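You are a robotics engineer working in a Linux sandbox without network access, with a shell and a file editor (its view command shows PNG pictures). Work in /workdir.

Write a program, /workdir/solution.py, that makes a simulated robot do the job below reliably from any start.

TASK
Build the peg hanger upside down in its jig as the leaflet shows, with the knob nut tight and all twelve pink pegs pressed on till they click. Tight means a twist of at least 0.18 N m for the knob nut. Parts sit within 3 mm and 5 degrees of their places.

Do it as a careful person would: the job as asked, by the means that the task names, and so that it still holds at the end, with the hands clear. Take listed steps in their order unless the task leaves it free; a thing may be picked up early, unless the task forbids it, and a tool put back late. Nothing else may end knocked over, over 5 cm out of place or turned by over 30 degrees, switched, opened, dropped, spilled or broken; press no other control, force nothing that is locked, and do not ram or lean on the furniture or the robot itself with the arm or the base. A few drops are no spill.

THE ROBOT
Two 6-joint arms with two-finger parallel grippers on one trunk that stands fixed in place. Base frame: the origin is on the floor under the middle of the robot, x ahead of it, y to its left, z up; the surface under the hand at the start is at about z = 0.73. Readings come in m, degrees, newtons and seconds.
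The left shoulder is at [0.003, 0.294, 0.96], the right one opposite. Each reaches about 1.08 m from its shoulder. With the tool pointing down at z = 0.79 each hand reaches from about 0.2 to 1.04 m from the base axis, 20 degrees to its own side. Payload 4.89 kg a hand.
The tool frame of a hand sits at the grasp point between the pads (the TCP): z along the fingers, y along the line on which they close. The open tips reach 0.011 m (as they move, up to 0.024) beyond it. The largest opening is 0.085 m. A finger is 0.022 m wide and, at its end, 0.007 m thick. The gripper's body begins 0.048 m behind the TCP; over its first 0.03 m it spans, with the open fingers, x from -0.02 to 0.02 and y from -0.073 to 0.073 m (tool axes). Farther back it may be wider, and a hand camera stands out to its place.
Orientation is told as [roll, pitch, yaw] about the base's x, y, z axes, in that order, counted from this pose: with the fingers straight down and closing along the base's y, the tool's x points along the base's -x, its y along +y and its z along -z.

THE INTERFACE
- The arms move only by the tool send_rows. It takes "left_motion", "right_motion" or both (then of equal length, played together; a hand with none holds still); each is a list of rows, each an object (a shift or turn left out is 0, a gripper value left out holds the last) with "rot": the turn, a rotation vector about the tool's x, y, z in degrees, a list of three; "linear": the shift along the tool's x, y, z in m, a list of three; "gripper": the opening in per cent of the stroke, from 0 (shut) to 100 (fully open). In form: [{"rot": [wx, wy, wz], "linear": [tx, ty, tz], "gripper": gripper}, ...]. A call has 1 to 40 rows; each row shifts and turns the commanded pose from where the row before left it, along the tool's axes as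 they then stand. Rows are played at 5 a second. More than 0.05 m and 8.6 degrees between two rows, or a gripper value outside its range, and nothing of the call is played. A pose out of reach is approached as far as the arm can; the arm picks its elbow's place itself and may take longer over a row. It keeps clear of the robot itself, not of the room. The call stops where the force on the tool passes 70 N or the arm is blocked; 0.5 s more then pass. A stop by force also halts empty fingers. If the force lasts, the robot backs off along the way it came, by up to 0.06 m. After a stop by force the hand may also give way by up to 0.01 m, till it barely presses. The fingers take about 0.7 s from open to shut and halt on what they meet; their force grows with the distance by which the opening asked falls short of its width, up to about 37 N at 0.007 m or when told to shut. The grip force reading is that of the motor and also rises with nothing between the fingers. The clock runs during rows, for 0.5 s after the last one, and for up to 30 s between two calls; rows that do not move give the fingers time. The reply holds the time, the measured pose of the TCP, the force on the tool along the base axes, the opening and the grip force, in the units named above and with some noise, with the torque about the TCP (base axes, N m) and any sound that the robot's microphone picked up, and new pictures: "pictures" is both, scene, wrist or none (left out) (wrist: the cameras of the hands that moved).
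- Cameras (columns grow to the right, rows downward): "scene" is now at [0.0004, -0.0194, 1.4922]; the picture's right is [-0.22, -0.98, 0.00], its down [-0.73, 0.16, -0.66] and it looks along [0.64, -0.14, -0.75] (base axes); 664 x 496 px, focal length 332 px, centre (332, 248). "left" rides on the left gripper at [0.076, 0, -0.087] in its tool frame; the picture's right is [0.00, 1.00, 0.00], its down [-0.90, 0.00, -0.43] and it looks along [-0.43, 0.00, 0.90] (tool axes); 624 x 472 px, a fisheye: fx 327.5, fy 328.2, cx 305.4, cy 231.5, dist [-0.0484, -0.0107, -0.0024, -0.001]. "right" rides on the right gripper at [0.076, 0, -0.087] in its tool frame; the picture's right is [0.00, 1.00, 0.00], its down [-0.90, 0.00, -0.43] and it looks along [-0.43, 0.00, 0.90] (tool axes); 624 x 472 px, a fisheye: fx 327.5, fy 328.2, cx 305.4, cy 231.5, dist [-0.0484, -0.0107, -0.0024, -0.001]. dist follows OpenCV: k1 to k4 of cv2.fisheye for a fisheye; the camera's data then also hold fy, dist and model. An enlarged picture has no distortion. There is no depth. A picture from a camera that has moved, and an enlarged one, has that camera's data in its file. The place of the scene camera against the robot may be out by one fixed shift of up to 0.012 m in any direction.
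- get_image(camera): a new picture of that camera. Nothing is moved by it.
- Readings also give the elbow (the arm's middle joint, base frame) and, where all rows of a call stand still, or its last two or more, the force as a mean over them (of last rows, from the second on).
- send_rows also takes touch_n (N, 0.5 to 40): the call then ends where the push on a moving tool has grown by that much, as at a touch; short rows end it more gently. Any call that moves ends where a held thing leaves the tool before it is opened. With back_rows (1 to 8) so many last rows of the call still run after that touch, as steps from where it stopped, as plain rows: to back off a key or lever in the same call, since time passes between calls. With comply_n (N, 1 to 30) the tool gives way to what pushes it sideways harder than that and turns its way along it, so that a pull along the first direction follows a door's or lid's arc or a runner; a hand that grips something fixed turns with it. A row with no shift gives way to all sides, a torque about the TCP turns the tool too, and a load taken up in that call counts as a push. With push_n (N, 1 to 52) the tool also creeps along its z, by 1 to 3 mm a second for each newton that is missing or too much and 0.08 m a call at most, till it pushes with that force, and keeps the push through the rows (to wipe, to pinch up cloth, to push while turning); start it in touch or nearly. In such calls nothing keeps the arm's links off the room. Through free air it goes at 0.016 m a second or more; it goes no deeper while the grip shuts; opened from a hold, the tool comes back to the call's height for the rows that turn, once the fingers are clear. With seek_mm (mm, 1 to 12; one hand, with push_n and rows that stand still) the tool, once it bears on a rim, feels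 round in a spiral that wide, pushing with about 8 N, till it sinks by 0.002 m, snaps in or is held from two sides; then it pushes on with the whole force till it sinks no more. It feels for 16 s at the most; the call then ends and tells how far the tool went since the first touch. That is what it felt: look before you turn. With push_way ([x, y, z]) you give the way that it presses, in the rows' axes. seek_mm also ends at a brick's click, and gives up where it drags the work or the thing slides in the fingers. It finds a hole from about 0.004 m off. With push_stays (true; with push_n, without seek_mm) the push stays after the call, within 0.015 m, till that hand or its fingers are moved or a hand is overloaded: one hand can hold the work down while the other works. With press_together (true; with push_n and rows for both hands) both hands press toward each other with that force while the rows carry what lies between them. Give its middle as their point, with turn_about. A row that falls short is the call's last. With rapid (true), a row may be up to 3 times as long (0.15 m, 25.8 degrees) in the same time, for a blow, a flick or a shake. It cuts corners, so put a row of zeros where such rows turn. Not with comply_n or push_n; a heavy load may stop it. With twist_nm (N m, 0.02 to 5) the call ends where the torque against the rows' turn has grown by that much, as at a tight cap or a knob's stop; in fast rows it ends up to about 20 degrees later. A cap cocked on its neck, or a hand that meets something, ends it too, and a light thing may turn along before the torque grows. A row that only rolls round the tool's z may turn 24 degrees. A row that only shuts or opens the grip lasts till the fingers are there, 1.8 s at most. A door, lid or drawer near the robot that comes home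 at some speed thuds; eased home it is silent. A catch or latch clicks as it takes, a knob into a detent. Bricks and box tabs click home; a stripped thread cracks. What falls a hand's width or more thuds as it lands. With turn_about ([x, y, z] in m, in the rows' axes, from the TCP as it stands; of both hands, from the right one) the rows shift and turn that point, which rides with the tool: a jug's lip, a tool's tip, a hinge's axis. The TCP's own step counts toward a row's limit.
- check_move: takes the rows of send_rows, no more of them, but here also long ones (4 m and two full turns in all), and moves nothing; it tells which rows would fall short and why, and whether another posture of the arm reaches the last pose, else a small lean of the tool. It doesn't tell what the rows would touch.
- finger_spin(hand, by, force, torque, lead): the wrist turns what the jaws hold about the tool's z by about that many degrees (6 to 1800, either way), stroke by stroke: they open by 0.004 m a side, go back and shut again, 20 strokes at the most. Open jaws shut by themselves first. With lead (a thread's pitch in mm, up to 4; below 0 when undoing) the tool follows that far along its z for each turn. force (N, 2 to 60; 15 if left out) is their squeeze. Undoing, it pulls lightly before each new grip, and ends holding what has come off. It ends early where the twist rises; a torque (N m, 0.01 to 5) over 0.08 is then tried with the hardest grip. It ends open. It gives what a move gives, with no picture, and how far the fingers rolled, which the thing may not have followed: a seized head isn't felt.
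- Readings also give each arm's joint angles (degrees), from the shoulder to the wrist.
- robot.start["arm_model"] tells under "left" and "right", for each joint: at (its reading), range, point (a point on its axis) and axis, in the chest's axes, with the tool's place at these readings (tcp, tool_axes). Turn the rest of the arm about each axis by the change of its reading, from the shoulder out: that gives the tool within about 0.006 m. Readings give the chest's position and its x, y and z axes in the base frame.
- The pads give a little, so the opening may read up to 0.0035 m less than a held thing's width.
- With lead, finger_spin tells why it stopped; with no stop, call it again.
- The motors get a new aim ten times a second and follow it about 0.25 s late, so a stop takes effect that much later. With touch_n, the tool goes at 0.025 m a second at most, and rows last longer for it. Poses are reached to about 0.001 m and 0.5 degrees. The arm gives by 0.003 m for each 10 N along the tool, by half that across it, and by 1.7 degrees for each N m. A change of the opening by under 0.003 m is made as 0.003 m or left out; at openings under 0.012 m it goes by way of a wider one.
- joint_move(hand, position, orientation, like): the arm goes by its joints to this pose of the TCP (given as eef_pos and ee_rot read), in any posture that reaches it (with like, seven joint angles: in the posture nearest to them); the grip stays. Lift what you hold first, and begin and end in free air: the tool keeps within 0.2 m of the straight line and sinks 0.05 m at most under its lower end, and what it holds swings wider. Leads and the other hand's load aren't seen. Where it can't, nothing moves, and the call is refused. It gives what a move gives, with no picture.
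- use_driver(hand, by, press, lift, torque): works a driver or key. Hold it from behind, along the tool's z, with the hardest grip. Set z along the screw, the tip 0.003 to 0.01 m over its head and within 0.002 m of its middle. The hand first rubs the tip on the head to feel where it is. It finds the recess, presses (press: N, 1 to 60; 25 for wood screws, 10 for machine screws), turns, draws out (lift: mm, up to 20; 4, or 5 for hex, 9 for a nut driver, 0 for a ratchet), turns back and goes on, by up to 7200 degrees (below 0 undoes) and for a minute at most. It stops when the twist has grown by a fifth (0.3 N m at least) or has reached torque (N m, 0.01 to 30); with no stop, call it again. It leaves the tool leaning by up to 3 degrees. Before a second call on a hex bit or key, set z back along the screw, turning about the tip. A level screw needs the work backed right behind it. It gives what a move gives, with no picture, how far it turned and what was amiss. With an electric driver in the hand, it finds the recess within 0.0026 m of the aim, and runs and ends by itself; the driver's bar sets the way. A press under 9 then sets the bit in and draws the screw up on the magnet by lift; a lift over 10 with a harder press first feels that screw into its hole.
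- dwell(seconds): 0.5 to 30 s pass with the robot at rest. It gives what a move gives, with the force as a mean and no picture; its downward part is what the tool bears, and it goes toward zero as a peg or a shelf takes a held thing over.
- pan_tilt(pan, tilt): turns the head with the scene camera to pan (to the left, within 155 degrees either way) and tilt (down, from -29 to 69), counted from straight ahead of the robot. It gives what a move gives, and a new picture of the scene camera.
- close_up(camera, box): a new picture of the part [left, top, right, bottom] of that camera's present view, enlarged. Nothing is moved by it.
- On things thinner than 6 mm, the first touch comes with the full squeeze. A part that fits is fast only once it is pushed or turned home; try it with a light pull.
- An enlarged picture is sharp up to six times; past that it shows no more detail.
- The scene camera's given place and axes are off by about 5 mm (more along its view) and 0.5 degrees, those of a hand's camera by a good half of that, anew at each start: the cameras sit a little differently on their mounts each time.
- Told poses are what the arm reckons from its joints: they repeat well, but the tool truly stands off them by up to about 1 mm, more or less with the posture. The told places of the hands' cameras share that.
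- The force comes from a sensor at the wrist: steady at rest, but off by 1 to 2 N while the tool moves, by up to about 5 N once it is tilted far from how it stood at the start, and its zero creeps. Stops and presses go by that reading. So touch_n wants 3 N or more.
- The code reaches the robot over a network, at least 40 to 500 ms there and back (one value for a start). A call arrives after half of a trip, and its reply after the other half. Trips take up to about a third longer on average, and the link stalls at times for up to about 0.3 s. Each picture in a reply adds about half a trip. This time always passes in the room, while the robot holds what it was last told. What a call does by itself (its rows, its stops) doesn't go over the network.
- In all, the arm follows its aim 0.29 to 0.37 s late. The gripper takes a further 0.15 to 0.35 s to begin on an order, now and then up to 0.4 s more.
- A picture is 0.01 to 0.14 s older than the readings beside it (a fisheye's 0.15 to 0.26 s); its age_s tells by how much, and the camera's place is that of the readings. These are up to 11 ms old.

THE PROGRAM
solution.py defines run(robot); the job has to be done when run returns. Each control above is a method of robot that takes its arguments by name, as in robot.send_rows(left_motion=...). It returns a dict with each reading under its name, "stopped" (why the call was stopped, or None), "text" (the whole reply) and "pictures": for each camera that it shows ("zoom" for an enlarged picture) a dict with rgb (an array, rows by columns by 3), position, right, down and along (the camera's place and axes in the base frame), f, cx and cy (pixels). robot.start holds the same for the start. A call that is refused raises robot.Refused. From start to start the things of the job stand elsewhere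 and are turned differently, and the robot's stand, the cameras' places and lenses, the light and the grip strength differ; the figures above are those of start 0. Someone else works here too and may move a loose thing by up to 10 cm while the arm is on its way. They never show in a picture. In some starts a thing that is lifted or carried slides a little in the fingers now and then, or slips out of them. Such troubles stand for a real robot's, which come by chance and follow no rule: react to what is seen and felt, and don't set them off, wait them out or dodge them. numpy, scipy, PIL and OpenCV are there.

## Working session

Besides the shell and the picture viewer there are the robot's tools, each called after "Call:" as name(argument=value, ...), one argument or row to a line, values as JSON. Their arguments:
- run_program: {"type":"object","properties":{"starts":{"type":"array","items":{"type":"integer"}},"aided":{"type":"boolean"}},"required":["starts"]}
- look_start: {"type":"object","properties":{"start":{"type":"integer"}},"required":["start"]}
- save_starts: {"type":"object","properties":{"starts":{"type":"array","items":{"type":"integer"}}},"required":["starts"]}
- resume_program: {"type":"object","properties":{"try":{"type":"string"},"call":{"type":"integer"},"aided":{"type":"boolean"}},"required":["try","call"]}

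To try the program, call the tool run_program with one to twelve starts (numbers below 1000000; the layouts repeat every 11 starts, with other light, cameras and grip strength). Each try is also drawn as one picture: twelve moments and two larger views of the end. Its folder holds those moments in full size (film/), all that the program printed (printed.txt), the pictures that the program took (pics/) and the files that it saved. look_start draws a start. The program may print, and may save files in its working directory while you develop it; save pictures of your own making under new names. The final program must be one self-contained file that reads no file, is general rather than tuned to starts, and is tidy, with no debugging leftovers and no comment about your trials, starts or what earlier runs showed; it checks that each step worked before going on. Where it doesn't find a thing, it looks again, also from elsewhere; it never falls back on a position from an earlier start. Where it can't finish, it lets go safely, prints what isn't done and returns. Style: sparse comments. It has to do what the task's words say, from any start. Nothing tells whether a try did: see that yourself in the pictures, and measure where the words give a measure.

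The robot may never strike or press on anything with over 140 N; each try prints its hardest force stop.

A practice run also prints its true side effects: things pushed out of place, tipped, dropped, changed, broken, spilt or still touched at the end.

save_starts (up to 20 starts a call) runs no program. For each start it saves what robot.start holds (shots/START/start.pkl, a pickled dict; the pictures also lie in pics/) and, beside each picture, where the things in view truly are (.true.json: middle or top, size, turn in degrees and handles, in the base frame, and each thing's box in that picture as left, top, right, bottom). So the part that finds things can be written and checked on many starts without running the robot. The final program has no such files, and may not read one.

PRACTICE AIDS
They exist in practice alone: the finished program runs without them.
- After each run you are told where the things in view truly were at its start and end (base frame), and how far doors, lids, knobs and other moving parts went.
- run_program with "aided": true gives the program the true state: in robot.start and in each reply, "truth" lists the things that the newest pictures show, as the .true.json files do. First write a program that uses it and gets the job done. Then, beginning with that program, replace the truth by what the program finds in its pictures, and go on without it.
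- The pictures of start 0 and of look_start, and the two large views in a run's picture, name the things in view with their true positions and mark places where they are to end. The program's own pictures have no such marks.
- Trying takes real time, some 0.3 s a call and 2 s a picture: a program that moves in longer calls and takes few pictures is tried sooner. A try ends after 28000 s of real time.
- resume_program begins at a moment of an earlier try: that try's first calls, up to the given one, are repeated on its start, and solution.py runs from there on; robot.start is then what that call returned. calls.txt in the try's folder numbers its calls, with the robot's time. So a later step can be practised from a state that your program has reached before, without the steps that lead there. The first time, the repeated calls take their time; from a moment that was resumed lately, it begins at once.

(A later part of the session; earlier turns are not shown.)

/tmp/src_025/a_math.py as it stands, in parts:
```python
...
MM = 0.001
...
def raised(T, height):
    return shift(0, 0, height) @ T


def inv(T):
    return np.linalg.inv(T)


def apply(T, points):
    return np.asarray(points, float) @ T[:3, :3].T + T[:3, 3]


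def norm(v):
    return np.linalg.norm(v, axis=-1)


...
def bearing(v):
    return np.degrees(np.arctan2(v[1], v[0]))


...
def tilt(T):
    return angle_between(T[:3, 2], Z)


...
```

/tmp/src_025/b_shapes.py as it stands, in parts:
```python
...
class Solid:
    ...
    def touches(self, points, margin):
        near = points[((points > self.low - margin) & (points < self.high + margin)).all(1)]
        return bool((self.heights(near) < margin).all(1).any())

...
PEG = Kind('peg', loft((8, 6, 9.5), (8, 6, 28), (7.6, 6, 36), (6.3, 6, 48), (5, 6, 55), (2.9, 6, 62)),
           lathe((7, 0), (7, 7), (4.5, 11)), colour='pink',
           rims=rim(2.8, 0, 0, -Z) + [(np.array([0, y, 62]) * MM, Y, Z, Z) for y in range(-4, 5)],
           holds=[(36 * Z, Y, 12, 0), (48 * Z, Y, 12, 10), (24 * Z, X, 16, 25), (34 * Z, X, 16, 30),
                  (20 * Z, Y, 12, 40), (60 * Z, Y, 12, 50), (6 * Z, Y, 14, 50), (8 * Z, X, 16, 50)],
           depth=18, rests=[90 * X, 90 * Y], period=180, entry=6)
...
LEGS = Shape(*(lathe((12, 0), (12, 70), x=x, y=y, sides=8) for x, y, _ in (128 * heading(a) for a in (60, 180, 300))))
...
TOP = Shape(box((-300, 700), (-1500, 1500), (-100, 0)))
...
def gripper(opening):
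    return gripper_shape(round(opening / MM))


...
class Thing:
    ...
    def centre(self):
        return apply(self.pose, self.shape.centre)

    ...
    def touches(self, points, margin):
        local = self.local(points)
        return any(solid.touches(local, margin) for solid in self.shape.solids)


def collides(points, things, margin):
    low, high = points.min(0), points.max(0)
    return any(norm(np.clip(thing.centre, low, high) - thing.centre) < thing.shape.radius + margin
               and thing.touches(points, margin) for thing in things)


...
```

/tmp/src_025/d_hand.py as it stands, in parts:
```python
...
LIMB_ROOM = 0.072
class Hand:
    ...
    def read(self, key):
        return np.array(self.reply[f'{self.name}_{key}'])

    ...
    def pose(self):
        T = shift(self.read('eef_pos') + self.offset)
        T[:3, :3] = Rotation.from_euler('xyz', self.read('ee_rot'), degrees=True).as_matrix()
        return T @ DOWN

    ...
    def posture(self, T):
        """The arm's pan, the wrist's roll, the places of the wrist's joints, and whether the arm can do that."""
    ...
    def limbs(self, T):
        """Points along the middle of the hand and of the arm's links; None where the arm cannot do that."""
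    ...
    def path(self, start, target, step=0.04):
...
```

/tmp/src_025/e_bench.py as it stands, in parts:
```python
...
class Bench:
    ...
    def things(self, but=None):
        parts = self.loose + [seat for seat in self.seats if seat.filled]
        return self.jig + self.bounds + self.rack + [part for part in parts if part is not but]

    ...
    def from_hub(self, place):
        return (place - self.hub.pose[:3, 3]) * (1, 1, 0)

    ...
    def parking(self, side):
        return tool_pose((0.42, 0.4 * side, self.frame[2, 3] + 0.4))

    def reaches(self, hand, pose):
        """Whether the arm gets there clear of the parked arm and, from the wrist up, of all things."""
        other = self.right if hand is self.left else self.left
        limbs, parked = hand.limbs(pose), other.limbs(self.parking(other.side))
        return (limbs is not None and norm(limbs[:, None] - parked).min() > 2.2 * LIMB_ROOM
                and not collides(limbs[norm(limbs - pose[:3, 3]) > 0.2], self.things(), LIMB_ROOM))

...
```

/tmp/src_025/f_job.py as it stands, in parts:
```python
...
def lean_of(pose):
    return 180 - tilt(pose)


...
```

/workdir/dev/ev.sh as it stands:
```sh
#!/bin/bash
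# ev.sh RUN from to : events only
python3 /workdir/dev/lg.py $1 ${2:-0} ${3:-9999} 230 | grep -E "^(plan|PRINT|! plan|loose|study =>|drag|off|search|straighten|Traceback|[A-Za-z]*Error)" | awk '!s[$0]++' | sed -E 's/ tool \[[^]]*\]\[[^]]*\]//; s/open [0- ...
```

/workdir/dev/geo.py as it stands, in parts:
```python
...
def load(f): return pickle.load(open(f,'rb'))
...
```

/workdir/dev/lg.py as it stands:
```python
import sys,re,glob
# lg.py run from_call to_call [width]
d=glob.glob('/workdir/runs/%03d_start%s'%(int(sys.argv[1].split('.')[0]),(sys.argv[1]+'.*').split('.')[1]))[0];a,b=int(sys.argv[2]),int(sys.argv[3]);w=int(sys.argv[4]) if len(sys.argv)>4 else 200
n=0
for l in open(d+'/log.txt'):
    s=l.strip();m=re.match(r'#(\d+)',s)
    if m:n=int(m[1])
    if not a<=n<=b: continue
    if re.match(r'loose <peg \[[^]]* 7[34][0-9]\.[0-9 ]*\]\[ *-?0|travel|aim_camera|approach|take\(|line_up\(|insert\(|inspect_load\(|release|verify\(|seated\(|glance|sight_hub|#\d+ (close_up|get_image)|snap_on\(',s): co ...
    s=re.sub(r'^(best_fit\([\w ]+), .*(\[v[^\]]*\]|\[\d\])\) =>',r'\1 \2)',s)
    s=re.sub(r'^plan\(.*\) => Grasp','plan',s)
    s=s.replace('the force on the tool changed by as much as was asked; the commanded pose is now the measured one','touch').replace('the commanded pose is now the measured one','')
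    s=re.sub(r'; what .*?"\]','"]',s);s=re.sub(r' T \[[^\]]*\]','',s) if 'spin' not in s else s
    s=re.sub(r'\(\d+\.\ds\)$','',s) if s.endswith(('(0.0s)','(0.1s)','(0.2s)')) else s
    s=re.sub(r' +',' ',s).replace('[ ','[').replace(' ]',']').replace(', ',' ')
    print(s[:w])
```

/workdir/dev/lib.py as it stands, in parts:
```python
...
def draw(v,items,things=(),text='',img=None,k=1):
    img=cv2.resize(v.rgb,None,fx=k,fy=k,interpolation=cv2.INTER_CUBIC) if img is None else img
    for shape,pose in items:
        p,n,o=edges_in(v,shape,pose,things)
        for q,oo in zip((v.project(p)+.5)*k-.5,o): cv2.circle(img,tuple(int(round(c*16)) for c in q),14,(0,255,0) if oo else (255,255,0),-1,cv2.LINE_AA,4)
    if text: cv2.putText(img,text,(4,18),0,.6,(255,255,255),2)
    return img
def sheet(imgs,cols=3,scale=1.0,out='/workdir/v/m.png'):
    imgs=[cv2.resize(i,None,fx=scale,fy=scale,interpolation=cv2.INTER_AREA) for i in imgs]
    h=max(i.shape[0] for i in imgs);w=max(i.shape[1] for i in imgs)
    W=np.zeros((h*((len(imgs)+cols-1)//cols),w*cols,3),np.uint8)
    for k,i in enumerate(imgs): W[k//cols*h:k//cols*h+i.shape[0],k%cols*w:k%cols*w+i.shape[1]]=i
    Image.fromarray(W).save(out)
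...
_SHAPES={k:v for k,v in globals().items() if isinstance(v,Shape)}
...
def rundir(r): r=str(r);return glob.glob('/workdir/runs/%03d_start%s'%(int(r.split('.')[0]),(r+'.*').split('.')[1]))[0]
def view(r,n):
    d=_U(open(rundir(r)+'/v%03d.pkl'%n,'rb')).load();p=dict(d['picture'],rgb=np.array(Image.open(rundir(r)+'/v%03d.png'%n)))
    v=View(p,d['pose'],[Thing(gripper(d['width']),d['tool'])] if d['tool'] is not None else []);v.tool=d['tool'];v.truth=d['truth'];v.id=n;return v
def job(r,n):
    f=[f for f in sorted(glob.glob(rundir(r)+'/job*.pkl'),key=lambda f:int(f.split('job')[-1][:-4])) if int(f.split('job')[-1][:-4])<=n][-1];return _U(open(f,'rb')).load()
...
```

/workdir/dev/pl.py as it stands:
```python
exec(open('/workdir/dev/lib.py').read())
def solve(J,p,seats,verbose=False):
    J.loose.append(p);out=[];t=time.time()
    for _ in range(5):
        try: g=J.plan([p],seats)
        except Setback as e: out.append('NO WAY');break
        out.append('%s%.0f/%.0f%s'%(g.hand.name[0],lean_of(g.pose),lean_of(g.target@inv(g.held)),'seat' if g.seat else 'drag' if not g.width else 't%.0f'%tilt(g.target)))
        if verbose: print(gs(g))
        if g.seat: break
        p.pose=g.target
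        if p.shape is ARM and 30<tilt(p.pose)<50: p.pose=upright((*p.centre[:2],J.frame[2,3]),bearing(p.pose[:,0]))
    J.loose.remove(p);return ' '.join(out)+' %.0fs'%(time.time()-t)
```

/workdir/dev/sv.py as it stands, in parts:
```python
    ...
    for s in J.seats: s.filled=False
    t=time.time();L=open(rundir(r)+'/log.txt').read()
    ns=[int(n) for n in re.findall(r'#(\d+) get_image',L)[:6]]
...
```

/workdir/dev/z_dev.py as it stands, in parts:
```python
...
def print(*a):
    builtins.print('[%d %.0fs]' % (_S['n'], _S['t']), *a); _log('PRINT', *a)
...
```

View /workdir/runs/026_start44/film.png

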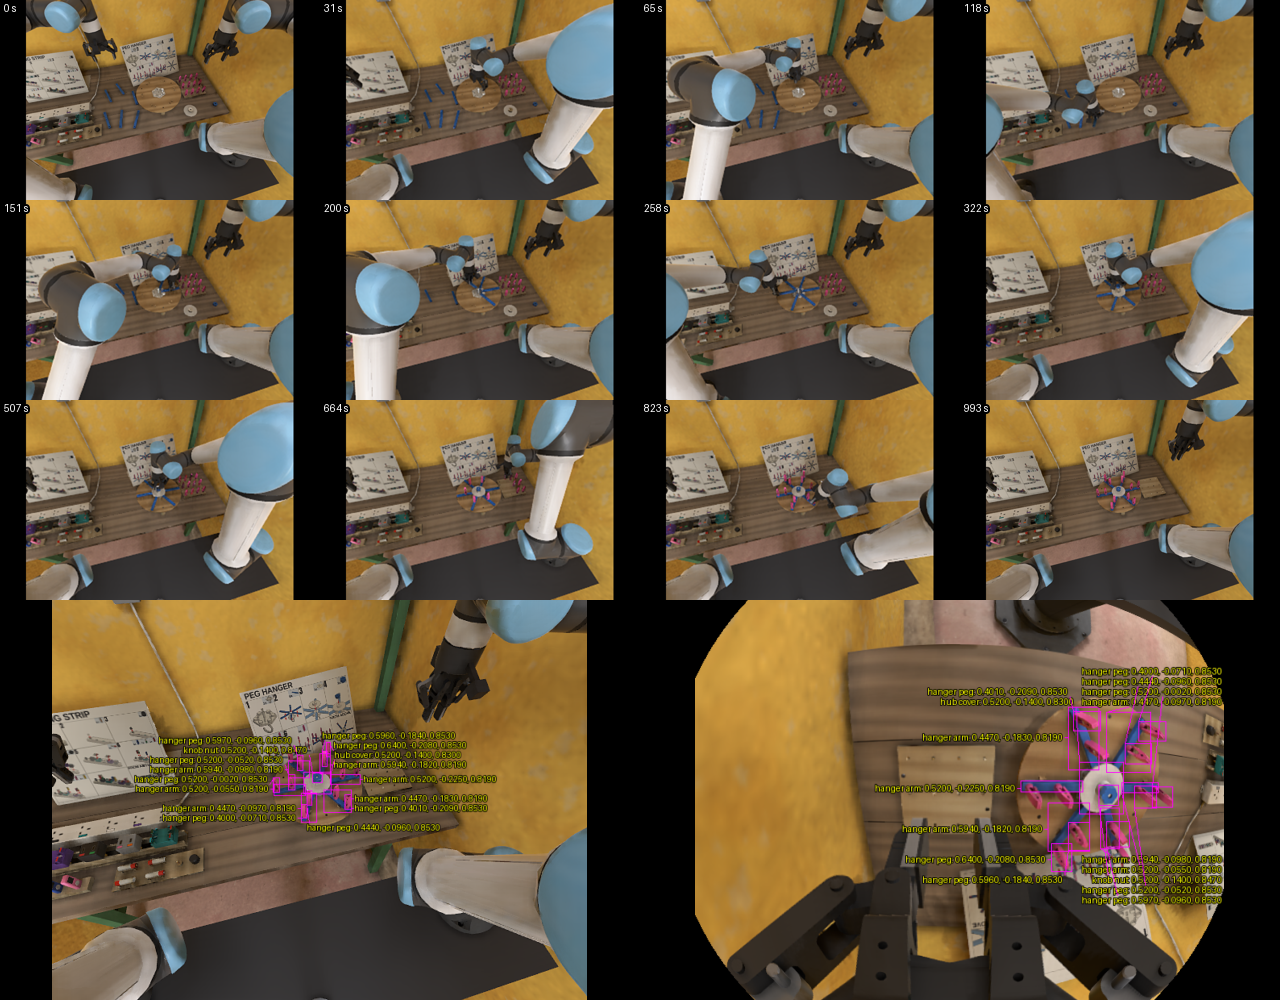

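```bash
cd /workdir; cp solution.py /tmp/solution_026.py; for s in 1 2 6 7; do echo "== $s"; dev/ev.sh 25.$s | grep -v "^off" | tail -12; done
```

```text
== 1
study => 0.9206 (1.6s)
plan(right <peg [407.8 52. 736.5][-167.1 89. -47.1]> lean 46 aside [0. 0. 22.] -> spot [391.6 78.8 728.6][0. 0. 30.]) (0.4s)
plan(right <peg [408.5 51.2 736.8][-168. 89. -47.9]> lean 46 aside [0. 0. 22.] -> spot [391.6 78.8 728.6][0. 0. 30.]) (0.3s)
study => 0.8017 (1.8s)
plan(left <peg [391.6 78.8 728.6][0. 0. 30.]> lean 0 aside [0. 0. 22.] -> seat [519.1 -278.8 820.6][0. 0. -90.2]) 
plan(left <peg [390.6 78.7 728.6][0. 0. 30.2]> lean 0 aside [0. 0. 22.] -> seat [638.6 -209.9 820.6][0. 0. -30.1]) 
study => 0.7809 (3.5s)
PRINT Trying again: no way was found to take the peg.
loose <peg [495.3 -454.6 746.2][91. -2. 99.1]>
study => 0.8057 (1.5s)
PRINT Not finished: dev: no way was found to take the peg. Left to do: fit 2 x peg.
PRINT end cpu 482
== 2
PRINT Trying again: the peg is not where it was.
loose <peg [609.6 -229. 737.4][-156.4 88.9 101.7]>
loose <peg [567. -315.4 738.1][-122.7 86.8 -122.8]>
study => 0.9267 (1.7s)
study => 0.8902 (1.7s)
PRINT Trying again: no way was found to take the peg.
loose <peg [609.7 -229. 737.3][172.8 89. 70.9]>
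loose <peg [566.4 -315.2 737.6][159.7 88.8 159.3]>
study => 0.951 (1.5s)
study => 0.8855 (1.7s)
PRINT Not finished: dev: no way was found to take the peg. Left to do: fit 2 x peg.
PRINT end cpu 539
== 6
study => 0.9417 (2.1s)
study => 0.6737 (2.0s)
study => 0.9368 (4.2s)
PRINT Trying again: no way was found to take the peg.
loose <peg [592.7 -311.7 738.1][158.2 88.7 169.1]>
loose <peg [543.1 -319.7 738.4][175.4 88.7 -126.]>
loose <peg [562. -260.9 737.8][153.3 89. 33.1]>
study => 0.9043 (1.7s)
study => 0.6724 (2.0s)
study => 0.9348 (4.1s)
PRINT Not finished: dev: no way was found to take the peg. Left to do: fit 3 x peg.
PRINT end cpu 449
== 7
study => 0.8957 (3.5s)
plan(right <peg [639.9 -480.9 741.7][-0. -0. 89.3]> lean 20 aside [0. 0. 22.] -> seat [401.2 -208. 822.3][0. 0. -149.9]) (0.3s)
plan(right <peg [640.7 -480.1 741.3][-0.1 0.2 89.9]> lean 20 aside [0. 0. 22.] -> seat [401.2 -208. 822.3][0. 0. -149.9]) 
study => 0.8279 (1.7s)
study => 0.9062 (3.3s)
PRINT Trying again: no way was found to take the peg.
loose <peg [486.3 -273.5 737.7][128.8 88.8 106.8]>
loose <peg [565.4 -296.4 737.3][91.6 -0.5 -143.6]>
study => 0.8172 (1.6s)
study => 0.9029 (3.4s)
PRINT Not finished: dev: no way was found to take the peg. Left to do: fit 2 x peg.
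PRINT end cpu 236
```

```bash
cd /workdir; cat > dev/why.py <<'E'
exec(open('/workdir/dev/pl.py').read())
NAMES={id(v):k for k,v in _SHAPES.items()}
def why(J,hand,poses,points,things,margin):
    for P in poses:
        for t in things:
            if collides(apply(P,points),[t],margin): return NAMES.get(id(t.shape),'rack')+('S' if isinstance(t,Seat) else '')
    for P in poses:
        if not hand.posture(P)[3]: return 'unable'
        if not J.reaches(hand,P):
            L=hand.limbs(P);L=L[norm(L-P[:3,3])>0.2]
            for t in J.things():
                if collides(L,[t],LIMB_ROOM): return 'limb-'+NAMES.get(id(t.shape),'rack')
            return 'parked'
    return 'ok'
def top(J,extra=(),k=1.3):
    im=np.full((int(600*k),int(950*k),3),60,np.uint8);h=J.hub.pose[:3,3]
    f=lambda p:np.c_[(450-(p[:,1]-h[1])*1000)*k,(330-(p[:,0]-h[0])*1000)*k].round().astype(np.int32)
    for t in J.things()+list(extra):
        if t.shape is TOP: continue
        c=(255,120,180) if t in J.loose else (0,255,0) if t in extra else (120,160,255) if isinstance(t,Seat) else (200,180,120)
        for s in t.shape.solids: cv2.polylines(im,[cv2.convexHull(f(apply(t.pose,s.corners)))],True,c,1,cv2.LINE_AA)
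    return im
if __name__=='__main__' and sys.argv[0].endswith('why.py'):
    ims=[]
    for r in sys.argv[1:]:
        J=job(r,9999);ims.append(top(J,k=.8))
        for p in J.loose:
            c=Counter();others=J.things(p)
            for g in J.touches(p):
                if g.hand is J.right: c[round(lean_of(g.pose)),why(J,g.hand,[raised(g.pose,7*MM),g.pose],gripper(0).skin,others,2*MM)]+=1
            print(r,J.from_hub(p.centre)*1000,'end',J.end,{k:v for k,v in c.items() if k[0]>=45 or k[1]=='ok'})
    sheet(ims,2)
E
python3 dev/why.py 25.1 25.2 25.6 25.7
```

```text
25.1 [   6.75 -309.46   -0.  ] end 0.4600000000000001 {(45, 'WALL'): 28, (45, 'limb-WALL'): 11, (45, 'unable'): 3, (55, 'WALL'): 30, (55, 'limb-WALL'): 7, (55, 'unable'): 5, (62, 'WALL'): 30, (62, 'limb-WALL'): 3, (62, 'rack'): 3, (62, 'unable'): 4, (62, 'TOP'): 2, (67, 'WALL'): 15, (67, 'TOP'): 21, (67, 'limb-WALL'): 3, (67, 'unable'): 3}
25.2 [  83.68 -119.37   -0.  ] end 0.4680000000000001 {(30, 'ok'): 2, (45, 'DISC'): 26, (45, 'limb-WALL'): 7, (45, 'EASEL'): 5, (45, 'LEGS'): 4, (55, 'LEGS'): 4, (55, 'DISC'): 18, (55, 'limb-WALL'): 6, (55, 'EASEL'): 10, (55, 'rack'): 4, (62, 'LEGS'): 6, (62, 'DISC'): 12, (62, 'EASEL'): 6, (62, 'TOP'): 12, (62, 'limb-WALL'): 5, (62, 'STUD'): 1, (67, 'LEGS'): 10, (67, 'DISC'): 8, (67, 'EASEL'): 7, (67, 'TOP'): 12, (67, 'rack'): 3, (67, 'STUD'): 2}
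25.2 [  77.76 -175.45   -0.  ] end 0.4680000000000001 {(0, 'ok'): 24, (15, 'ok'): 33, (30, 'ok'): 14, (45, 'limb-WALL'): 22, (45, 'EASEL'): 20, (55, 'limb-WALL'): 11, (55, 'rack'): 10, (55, 'EASEL'): 21, (62, 'limb-WALL'): 8, (62, 'TOP'): 21, (62, 'EASEL'): 11, (62, 'unable'): 2, (67, 'rack'): 9, (67, 'TOP'): 21, (67, 'EASEL'): 12}
25.6 [ 103.41 -166.08   -0.  ] end 0.4660000000000001 {(0, 'ok'): 32, (15, 'ok'): 36, (30, 'ok'): 24, (45, 'limb-WALL'): 22, (45, 'EASEL'): 20, (55, 'limb-WALL'): 12, (55, 'EASEL'): 22, (55, 'STUD'): 2, (55, 'rack'): 6, (62, 'limb-WALL'): 7, (62, 'TOP'): 21, (62, 'EASEL'): 11, (62, 'unable'): 3, (67, 'rack'): 9, (67, 'TOP'): 21, (67, 'EASEL'): 12}
25.6 [  39.56 -153.49   -0.  ] end 0.4660000000000001 {(30, 'ok'): 10, (45, 'PEG'): 6, (45, 'limb-WALL'): 18, (45, 'DISC'): 16, (45, 'ok'): 2, (55, 'PEG'): 6, (55, 'STUD'): 5, (55, 'limb-WALL'): 13, (55, 'rack'): 10, (55, 'DISC'): 4, (55, 'limb-EASEL'): 2, (55, 'EASEL'): 1, (55, 'unable'): 1, (62, 'PEG'): 5, (62, 'TOP'): 19, (62, 'limb-WALL'): 10, (62, 'DISC'): 4, (62, 'unable'): 2, (62, 'EASEL'): 1, (62, 'limb-EASEL'): 1, (67, 'rack'): 17, (67, 'TOP'): 19, (67, 'DISC'): 4, (67, 'EASEL'): 2}
25.6 [  26.61 -147.9    -0.  ] end 0.4660000000000001 {(45, 'PEG'): 19, (45, 'DISC'): 20, (45, 'limb-WALL'): 3, (55, 'PEG'): 16, (55, 'rack'): 9, (55, 'DISC'): 12, (55, 'limb-WALL'): 1, (55, 'STUD'): 4, (62, 'PEG'): 14, (62, 'TOP'): 17, (62, 'limb-WALL'): 2, (62, 'DISC'): 8, (62, 'limb-EASEL'): 1, (67, 'STUD'): 3, (67, 'TOP'): 19, (67, 'rack'): 14, (67, 'DISC'): 4, (67, 'PEG'): 2}
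25.7 [  -4.8  -145.86   -0.  ] end 0.4640000000000001 {(45, 'DISC'): 34, (45, 'limb-WALL'): 8, (55, 'limb-WALL'): 10, (55, 'STUD'): 4, (55, 'rack'): 6, (55, 'DISC'): 22, (62, 'limb-WALL'): 9, (62, 'TOP'): 13, (62, 'DISC'): 16, (62, 'STUD'): 2, (62, 'unable'): 2, (67, 'STUD'): 3, (67, 'TOP'): 15, (67, 'rack'): 11, (67, 'unable'): 1, (67, 'DISC'): 12}
25.7 [  27.18 -132.27   -0.  ] end 0.4640000000000001 {(45, 'DISC'): 36, (45, 'limb-WALL'): 6, (55, 'DISC'): 26, (55, 'limb-WALL'): 7, (55, 'rack'): 5, (55, 'STUD'): 3, (55, 'limb-EASEL'): 1, (62, 'limb-WALL'): 8, (62, 'TOP'): 9, (62, 'DISC'): 24, (62, 'unable'): 1, (67, 'rack'): 12, (67, 'TOP'): 13, (67, 'DISC'): 16, (67, 'STUD'): 1}
```

View /workdir/v/m.png

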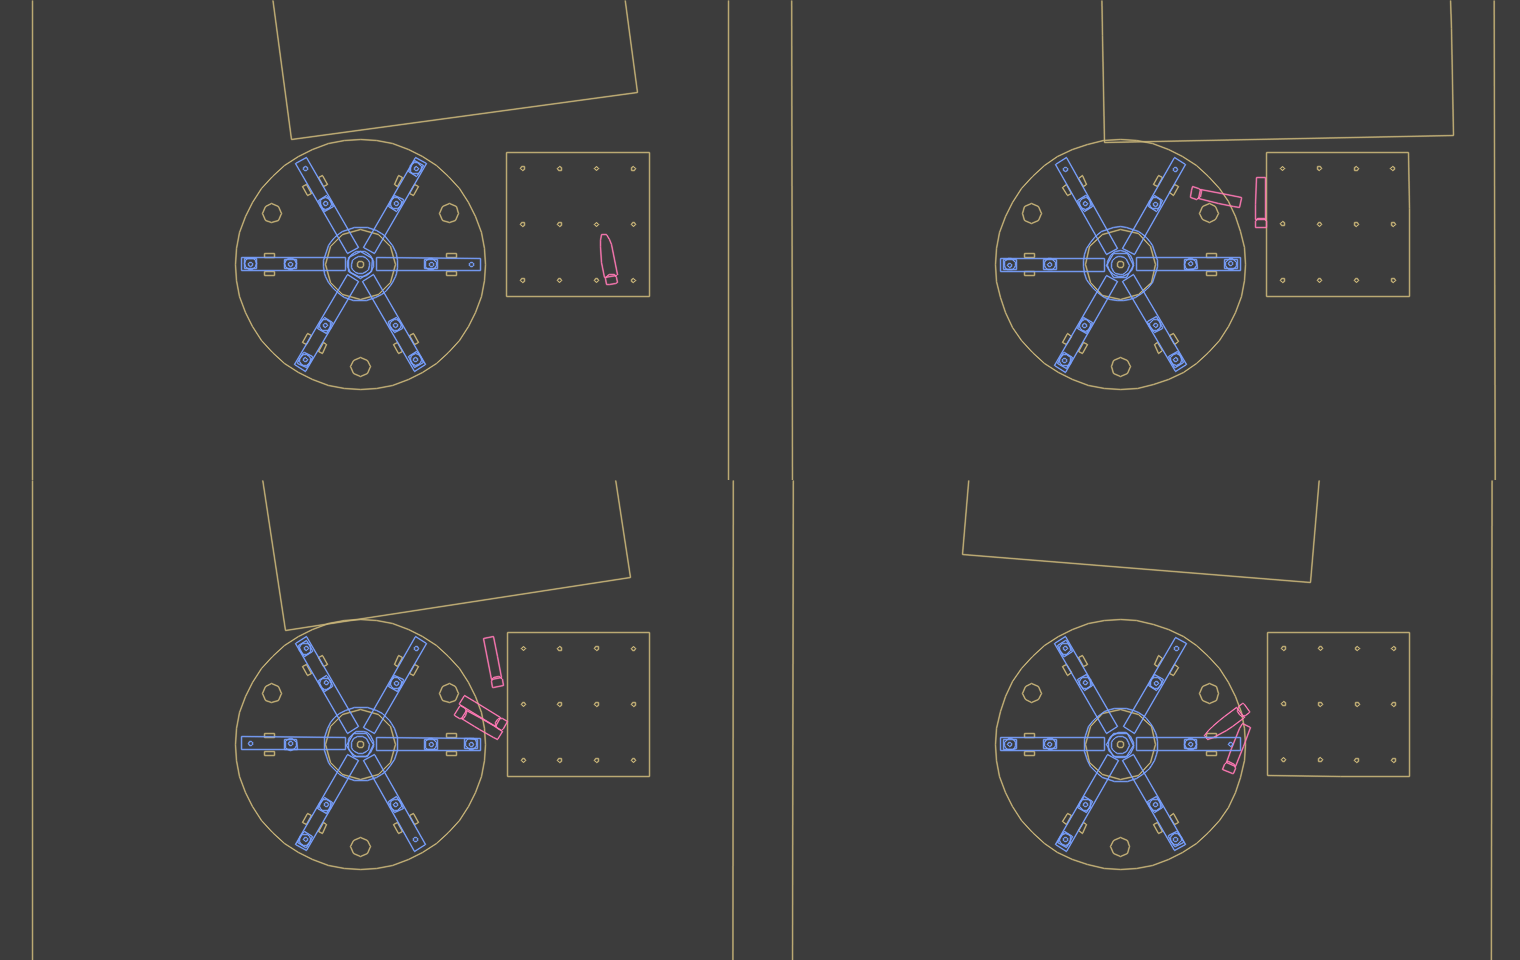

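```bash
cd /workdir; ls runs/025_start2/v*.png | tail -14 | tr '\n' ' '; cat > /tmp/a.py <<'E'
exec(open('/workdir/dev/lib.py').read())
J=job('25.2',9999)
ids=sorted(int(f[-7:-4].lstrip('v')) for f in glob.glob(rundir('25.2')+'/v*.png'))[-6:]
ims=[]
for n in ids:
    v=view('25.2',n);ims.append(draw(v,[(LEGS,J.frame)]+[(p.shape,p.pose) for p in J.loose],J.jig[:1],str(n)))
sheet(ims,3,0.8)
E
python3 /tmp/a.py
```

```text
runs/025_start2/v875.png runs/025_start2/v877.png runs/025_start2/v879.png runs/025_start2/v881.png runs/025_start2/v883.png runs/025_start2/v885.png runs/025_start2/v887.png runs/025_start2/v889.png runs/025_start2/v891.png runs/025_start2/v893.png runs/025_start2/v895.png runs/025_start2/v897.png runs/025_start2/v899.png runs/025_start2/v901.png 
```

View /workdir/v/m.png

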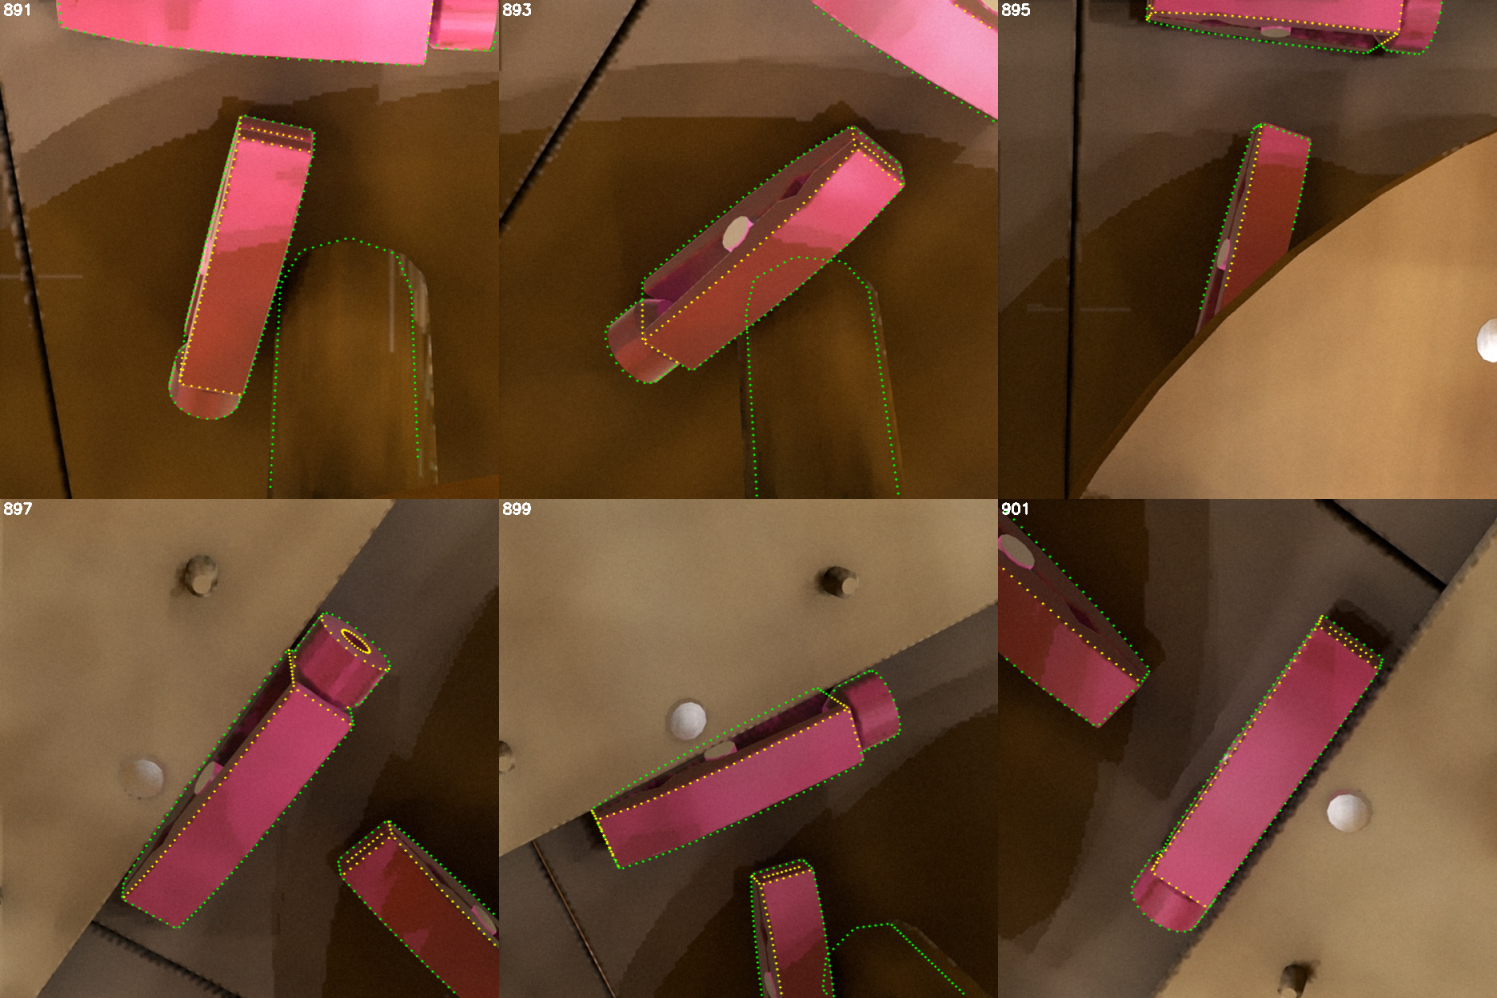

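```bash
cd /workdir; cat > dev/land.py <<'E'
exec(open('/workdir/dev/why.py').read())
import re
def landings(runs):
    out=[]
    for d in runs:
        L=open(d+'/log.txt').read().split('\n');hub=None;known=[];pend=None;n=0
        for l in L:
            m=re.match(r'\s*#(\d+)',l)
            if m:n=int(m[1])
            if 'PRINT' in l and ('drop of peg' in l or 'peg slipped' in l): pend='nat' if 'slipped' in l else 'inj'
            m=re.match(r'\s*loose <peg \[(.*?)\]\[(.*?)\]>',l)
            if m:
                P=pose(np.array(m[1].split(),float),np.array(m[2].split(),float));c=apply(P,PEG.centre)
                if tilt(P)>20:
                    if pend and all(norm(c-k)>.008 for k in known): out.append((d,n,pend,P));pend=None
                    known.append(c)
    return out
if sys.argv[0].endswith('land.py'):
    runs=[d for d in sorted(glob.glob('/workdir/runs/0[2-9]*')) if os.path.exists(d+'/log.txt')]
    out=landings(runs);res=[]
    for d,n,k,P in out:
        r=d.split('/')[-1].replace('_start','.');J=job(r,n);Q=inv(J.frame)@P;res.append((r,n,k,Q))
        if k=='nat':print(r,n,apply(Q,PEG.centre)*1000,tilt(Q))
    pickle.dump(res,open('/workdir/dev/landings.pkl','wb'));print(len(res))
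    J=job('25.1',9999);J.loose=[Thing(PEG,J.frame@Q) for r,n,k,Q in res if k=='inj']
    sheet([top(J,[Thing(PEG,J.frame@Q) for r,n,k,Q in res if k=='nat'])],1)
E
python3 dev/land.py; grep -c "slipped" runs/024*/printed.txt
```

```text
024.36 316 [ -67.04 -213.05   11.35] 103.970269649719
024.37 239 [  18.6 -229.8   17.7] 90.62123885609435
024.38 390 [ -56.95 -148.04    8.12] 89.85352618803014
28
runs/024_start31/printed.txt:0
runs/024_start32/printed.txt:0
runs/024_start33/printed.txt:1
runs/024_start34/printed.txt:1
runs/024_start35/printed.txt:2
runs/024_start36/printed.txt:1
runs/024_start37/printed.txt:1
runs/024_start38/printed.txt:2
runs/024_start39/printed.txt:0
runs/024_start40/printed.txt:0
runs/024_start41/printed.txt:0
```

View /workdir/v/m.png

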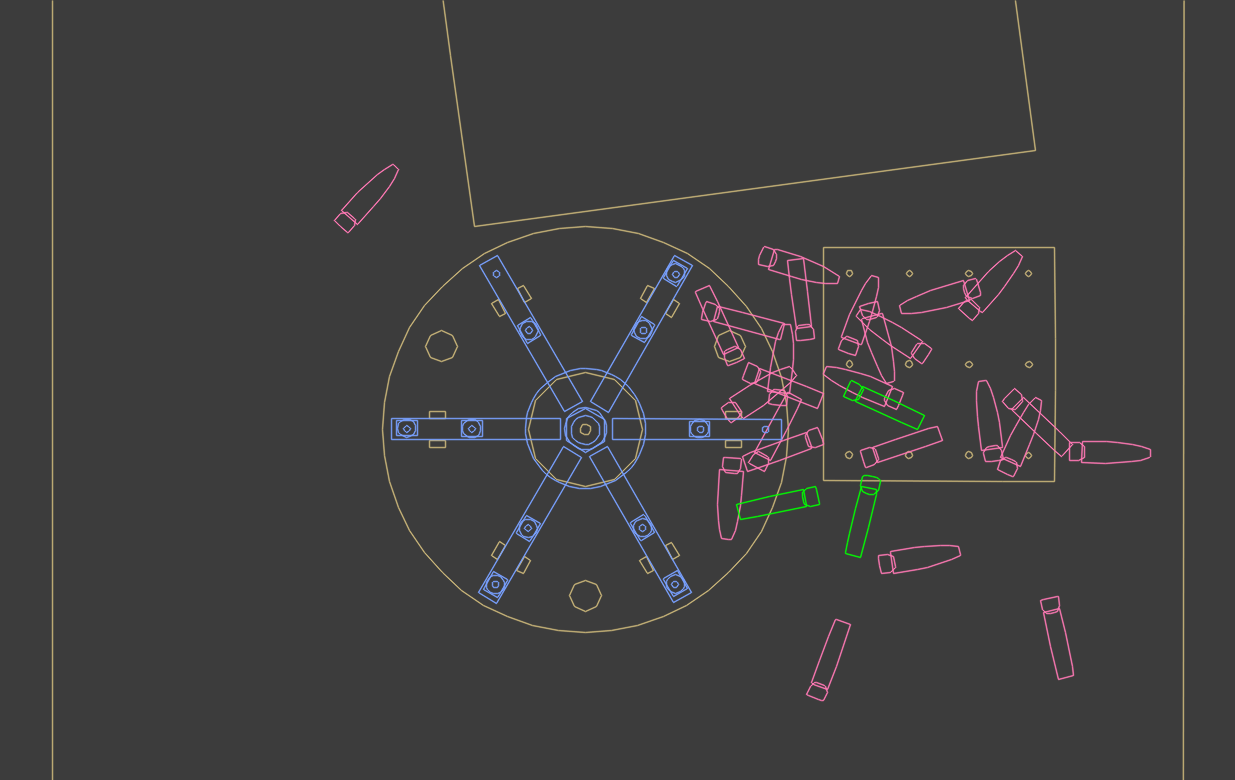

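```bash
cd /workdir; cat dev/ed.py; cat > dev/lt.py <<'E'
exec(open('/workdir/dev/why.py').read())
def final(r):
    J=job(r,9999);J.loose=[]
    for h in J.hands:h.failures=[];h.aim=J.parking(h.side)
    for s in J.seats:s.filled=True
    s=min(J.seats[14:],key=lambda s:s.centre[1]);s.filled=False
    return J,[s]
if sys.argv[0].endswith('lt.py'):
    res=pickle.load(open('/workdir/dev/landings.pkl','rb'))
    for k,(r,n,kk,Q) in enumerate(res):
        if len(sys.argv)>1 and str(k) not in sys.argv[1:]:continue
        J,seats=final('25.1' if k%2 else '25.2')
        print(k,r,n,(apply(Q,PEG.centre)*1000).round(),'dir %.0f'%bearing(Q[:,2]),solve(J,Thing(PEG,J.frame@Q),seats),flush=True)
E
time python3 dev/lt.py
```

```text
def sub(p,*pairs):
    p='/workdir/'+p;s=open(p).read()
    for a,b in pairs:
        assert s.count(a)==1,(p,a,s.count(a))
        s=s.replace(a,b)
    open(p,'w').write(s)
def between(p,a,b,new):
    p='/workdir/'+p;s=open(p).read();i=s.index(a);j=s.index(b,i) if b else len(s);open(p,'w').write(s[:i]+new+s[j:])
0 020.9 189 [  50. -151.    7.] dir -6 NO WAY 2s
1 020.9 250 [ -99. -257.    7.] dir -80 r5/1t90 l46/44t0 l0/0seat 1s
2 020.9 444 [  80. -103.   87.] dir 25 r10/11t90 l46/44t0 l0/0seat 1s
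3 024.36 316 [ -67. -213.   11.] dir 166 r2/14t90 r46/44t0 l0/0seat 1s
4 024.37 239 [  19. -230.   18.] dir -115 r2/1t90 r46/44t0 l0/0seat 1s
5 024.38 390 [ -57. -148.    8.] dir 102 r20/20t90 l46/44t0 l0/0seat 1s
6 025.1 252 [ -16. -152.    9.] dir 110 NO WAY 4s
7 025.1 570 [   7. -310.   17.] dir 9 NO WAY 2s
8 025.2 244 [ -53. -111.   88.] dir 176 r12/1t90 r46/44t0 l0/0seat 1s
9 025.2 316 [  83. -121.    8.] dir -105 NO WAY 2s
10 025.2 462 [ 112. -313.   18.] dir -41 r13/10t90 l46/44t0 l0/0seat 1s
11 025.2 566 [179. 167.   6.] dir -42 l3/0t90 l46/44t0 l0/0seat 1s
12 025.2 660 [  -5. -336.   16.] dir -24 r10/10t90 l46/44t0 l0/0seat 1s
13 025.2 771 [  73. -236.   16.] dir 58 r2/3t90 l46/44t0 l0/0seat 1s
14 025.4 266 [  89. -212.   15.] dir -21 r0/1t90 l46/44t0 l0/0seat 1s
15 025.4 364 [ -13. -243.   18.] dir -72 r0/1t90 l46/44t0 l0/0seat 1s
16 025.4 517 [  34. -213.   17.] dir 68 r3/1t90 l46/44t0 l0/0seat 1s
17 025.4 589 [-160. -363.    7.] dir -168 r4/0t90 r46/44t0 l0/0seat 2s
18 025.4 709 [ 101. -272.   16.] dir 106 r2/1t90 l46/44t0 l0/0seat 1s
19 025.6 255 [  67. -226.   16.] dir -164 r4/1t90 r46/44t0 l0/0seat 1s
20 025.6 319 [-177. -188.    9.] dir -20 r46/45t0 r10/10seat 0s
21 025.6 371 [  33. -152.    8.] dir -111 r30/30drag r1/0t90 r46/44t0 l0/0seat 23s
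22 025.6 413 [ 100. -165.    9.] dir 7 NO WAY 2s
23 025.6 547 [ -17. -404.    7.] dir -91 r30/32t90 l46/44t0 l0/0seat 1s
24 025.6 694 [   5. -348.   17.] dir -133 r20/20t90 r46/44t0 l0/0seat 1s
25 025.7 326 [ 125. -164.   13.] dir -108 r10/19t90 r46/44t0 r10/10seat 1s
26 025.7 395 [  -2. -146.    8.] dir -28 NO WAY 1s
27 025.7 442 [  28. -134.    8.] dir -57 NO WAY 1s
real	0m58.435s
user	0m57.513s
sys	0m0.132s
```

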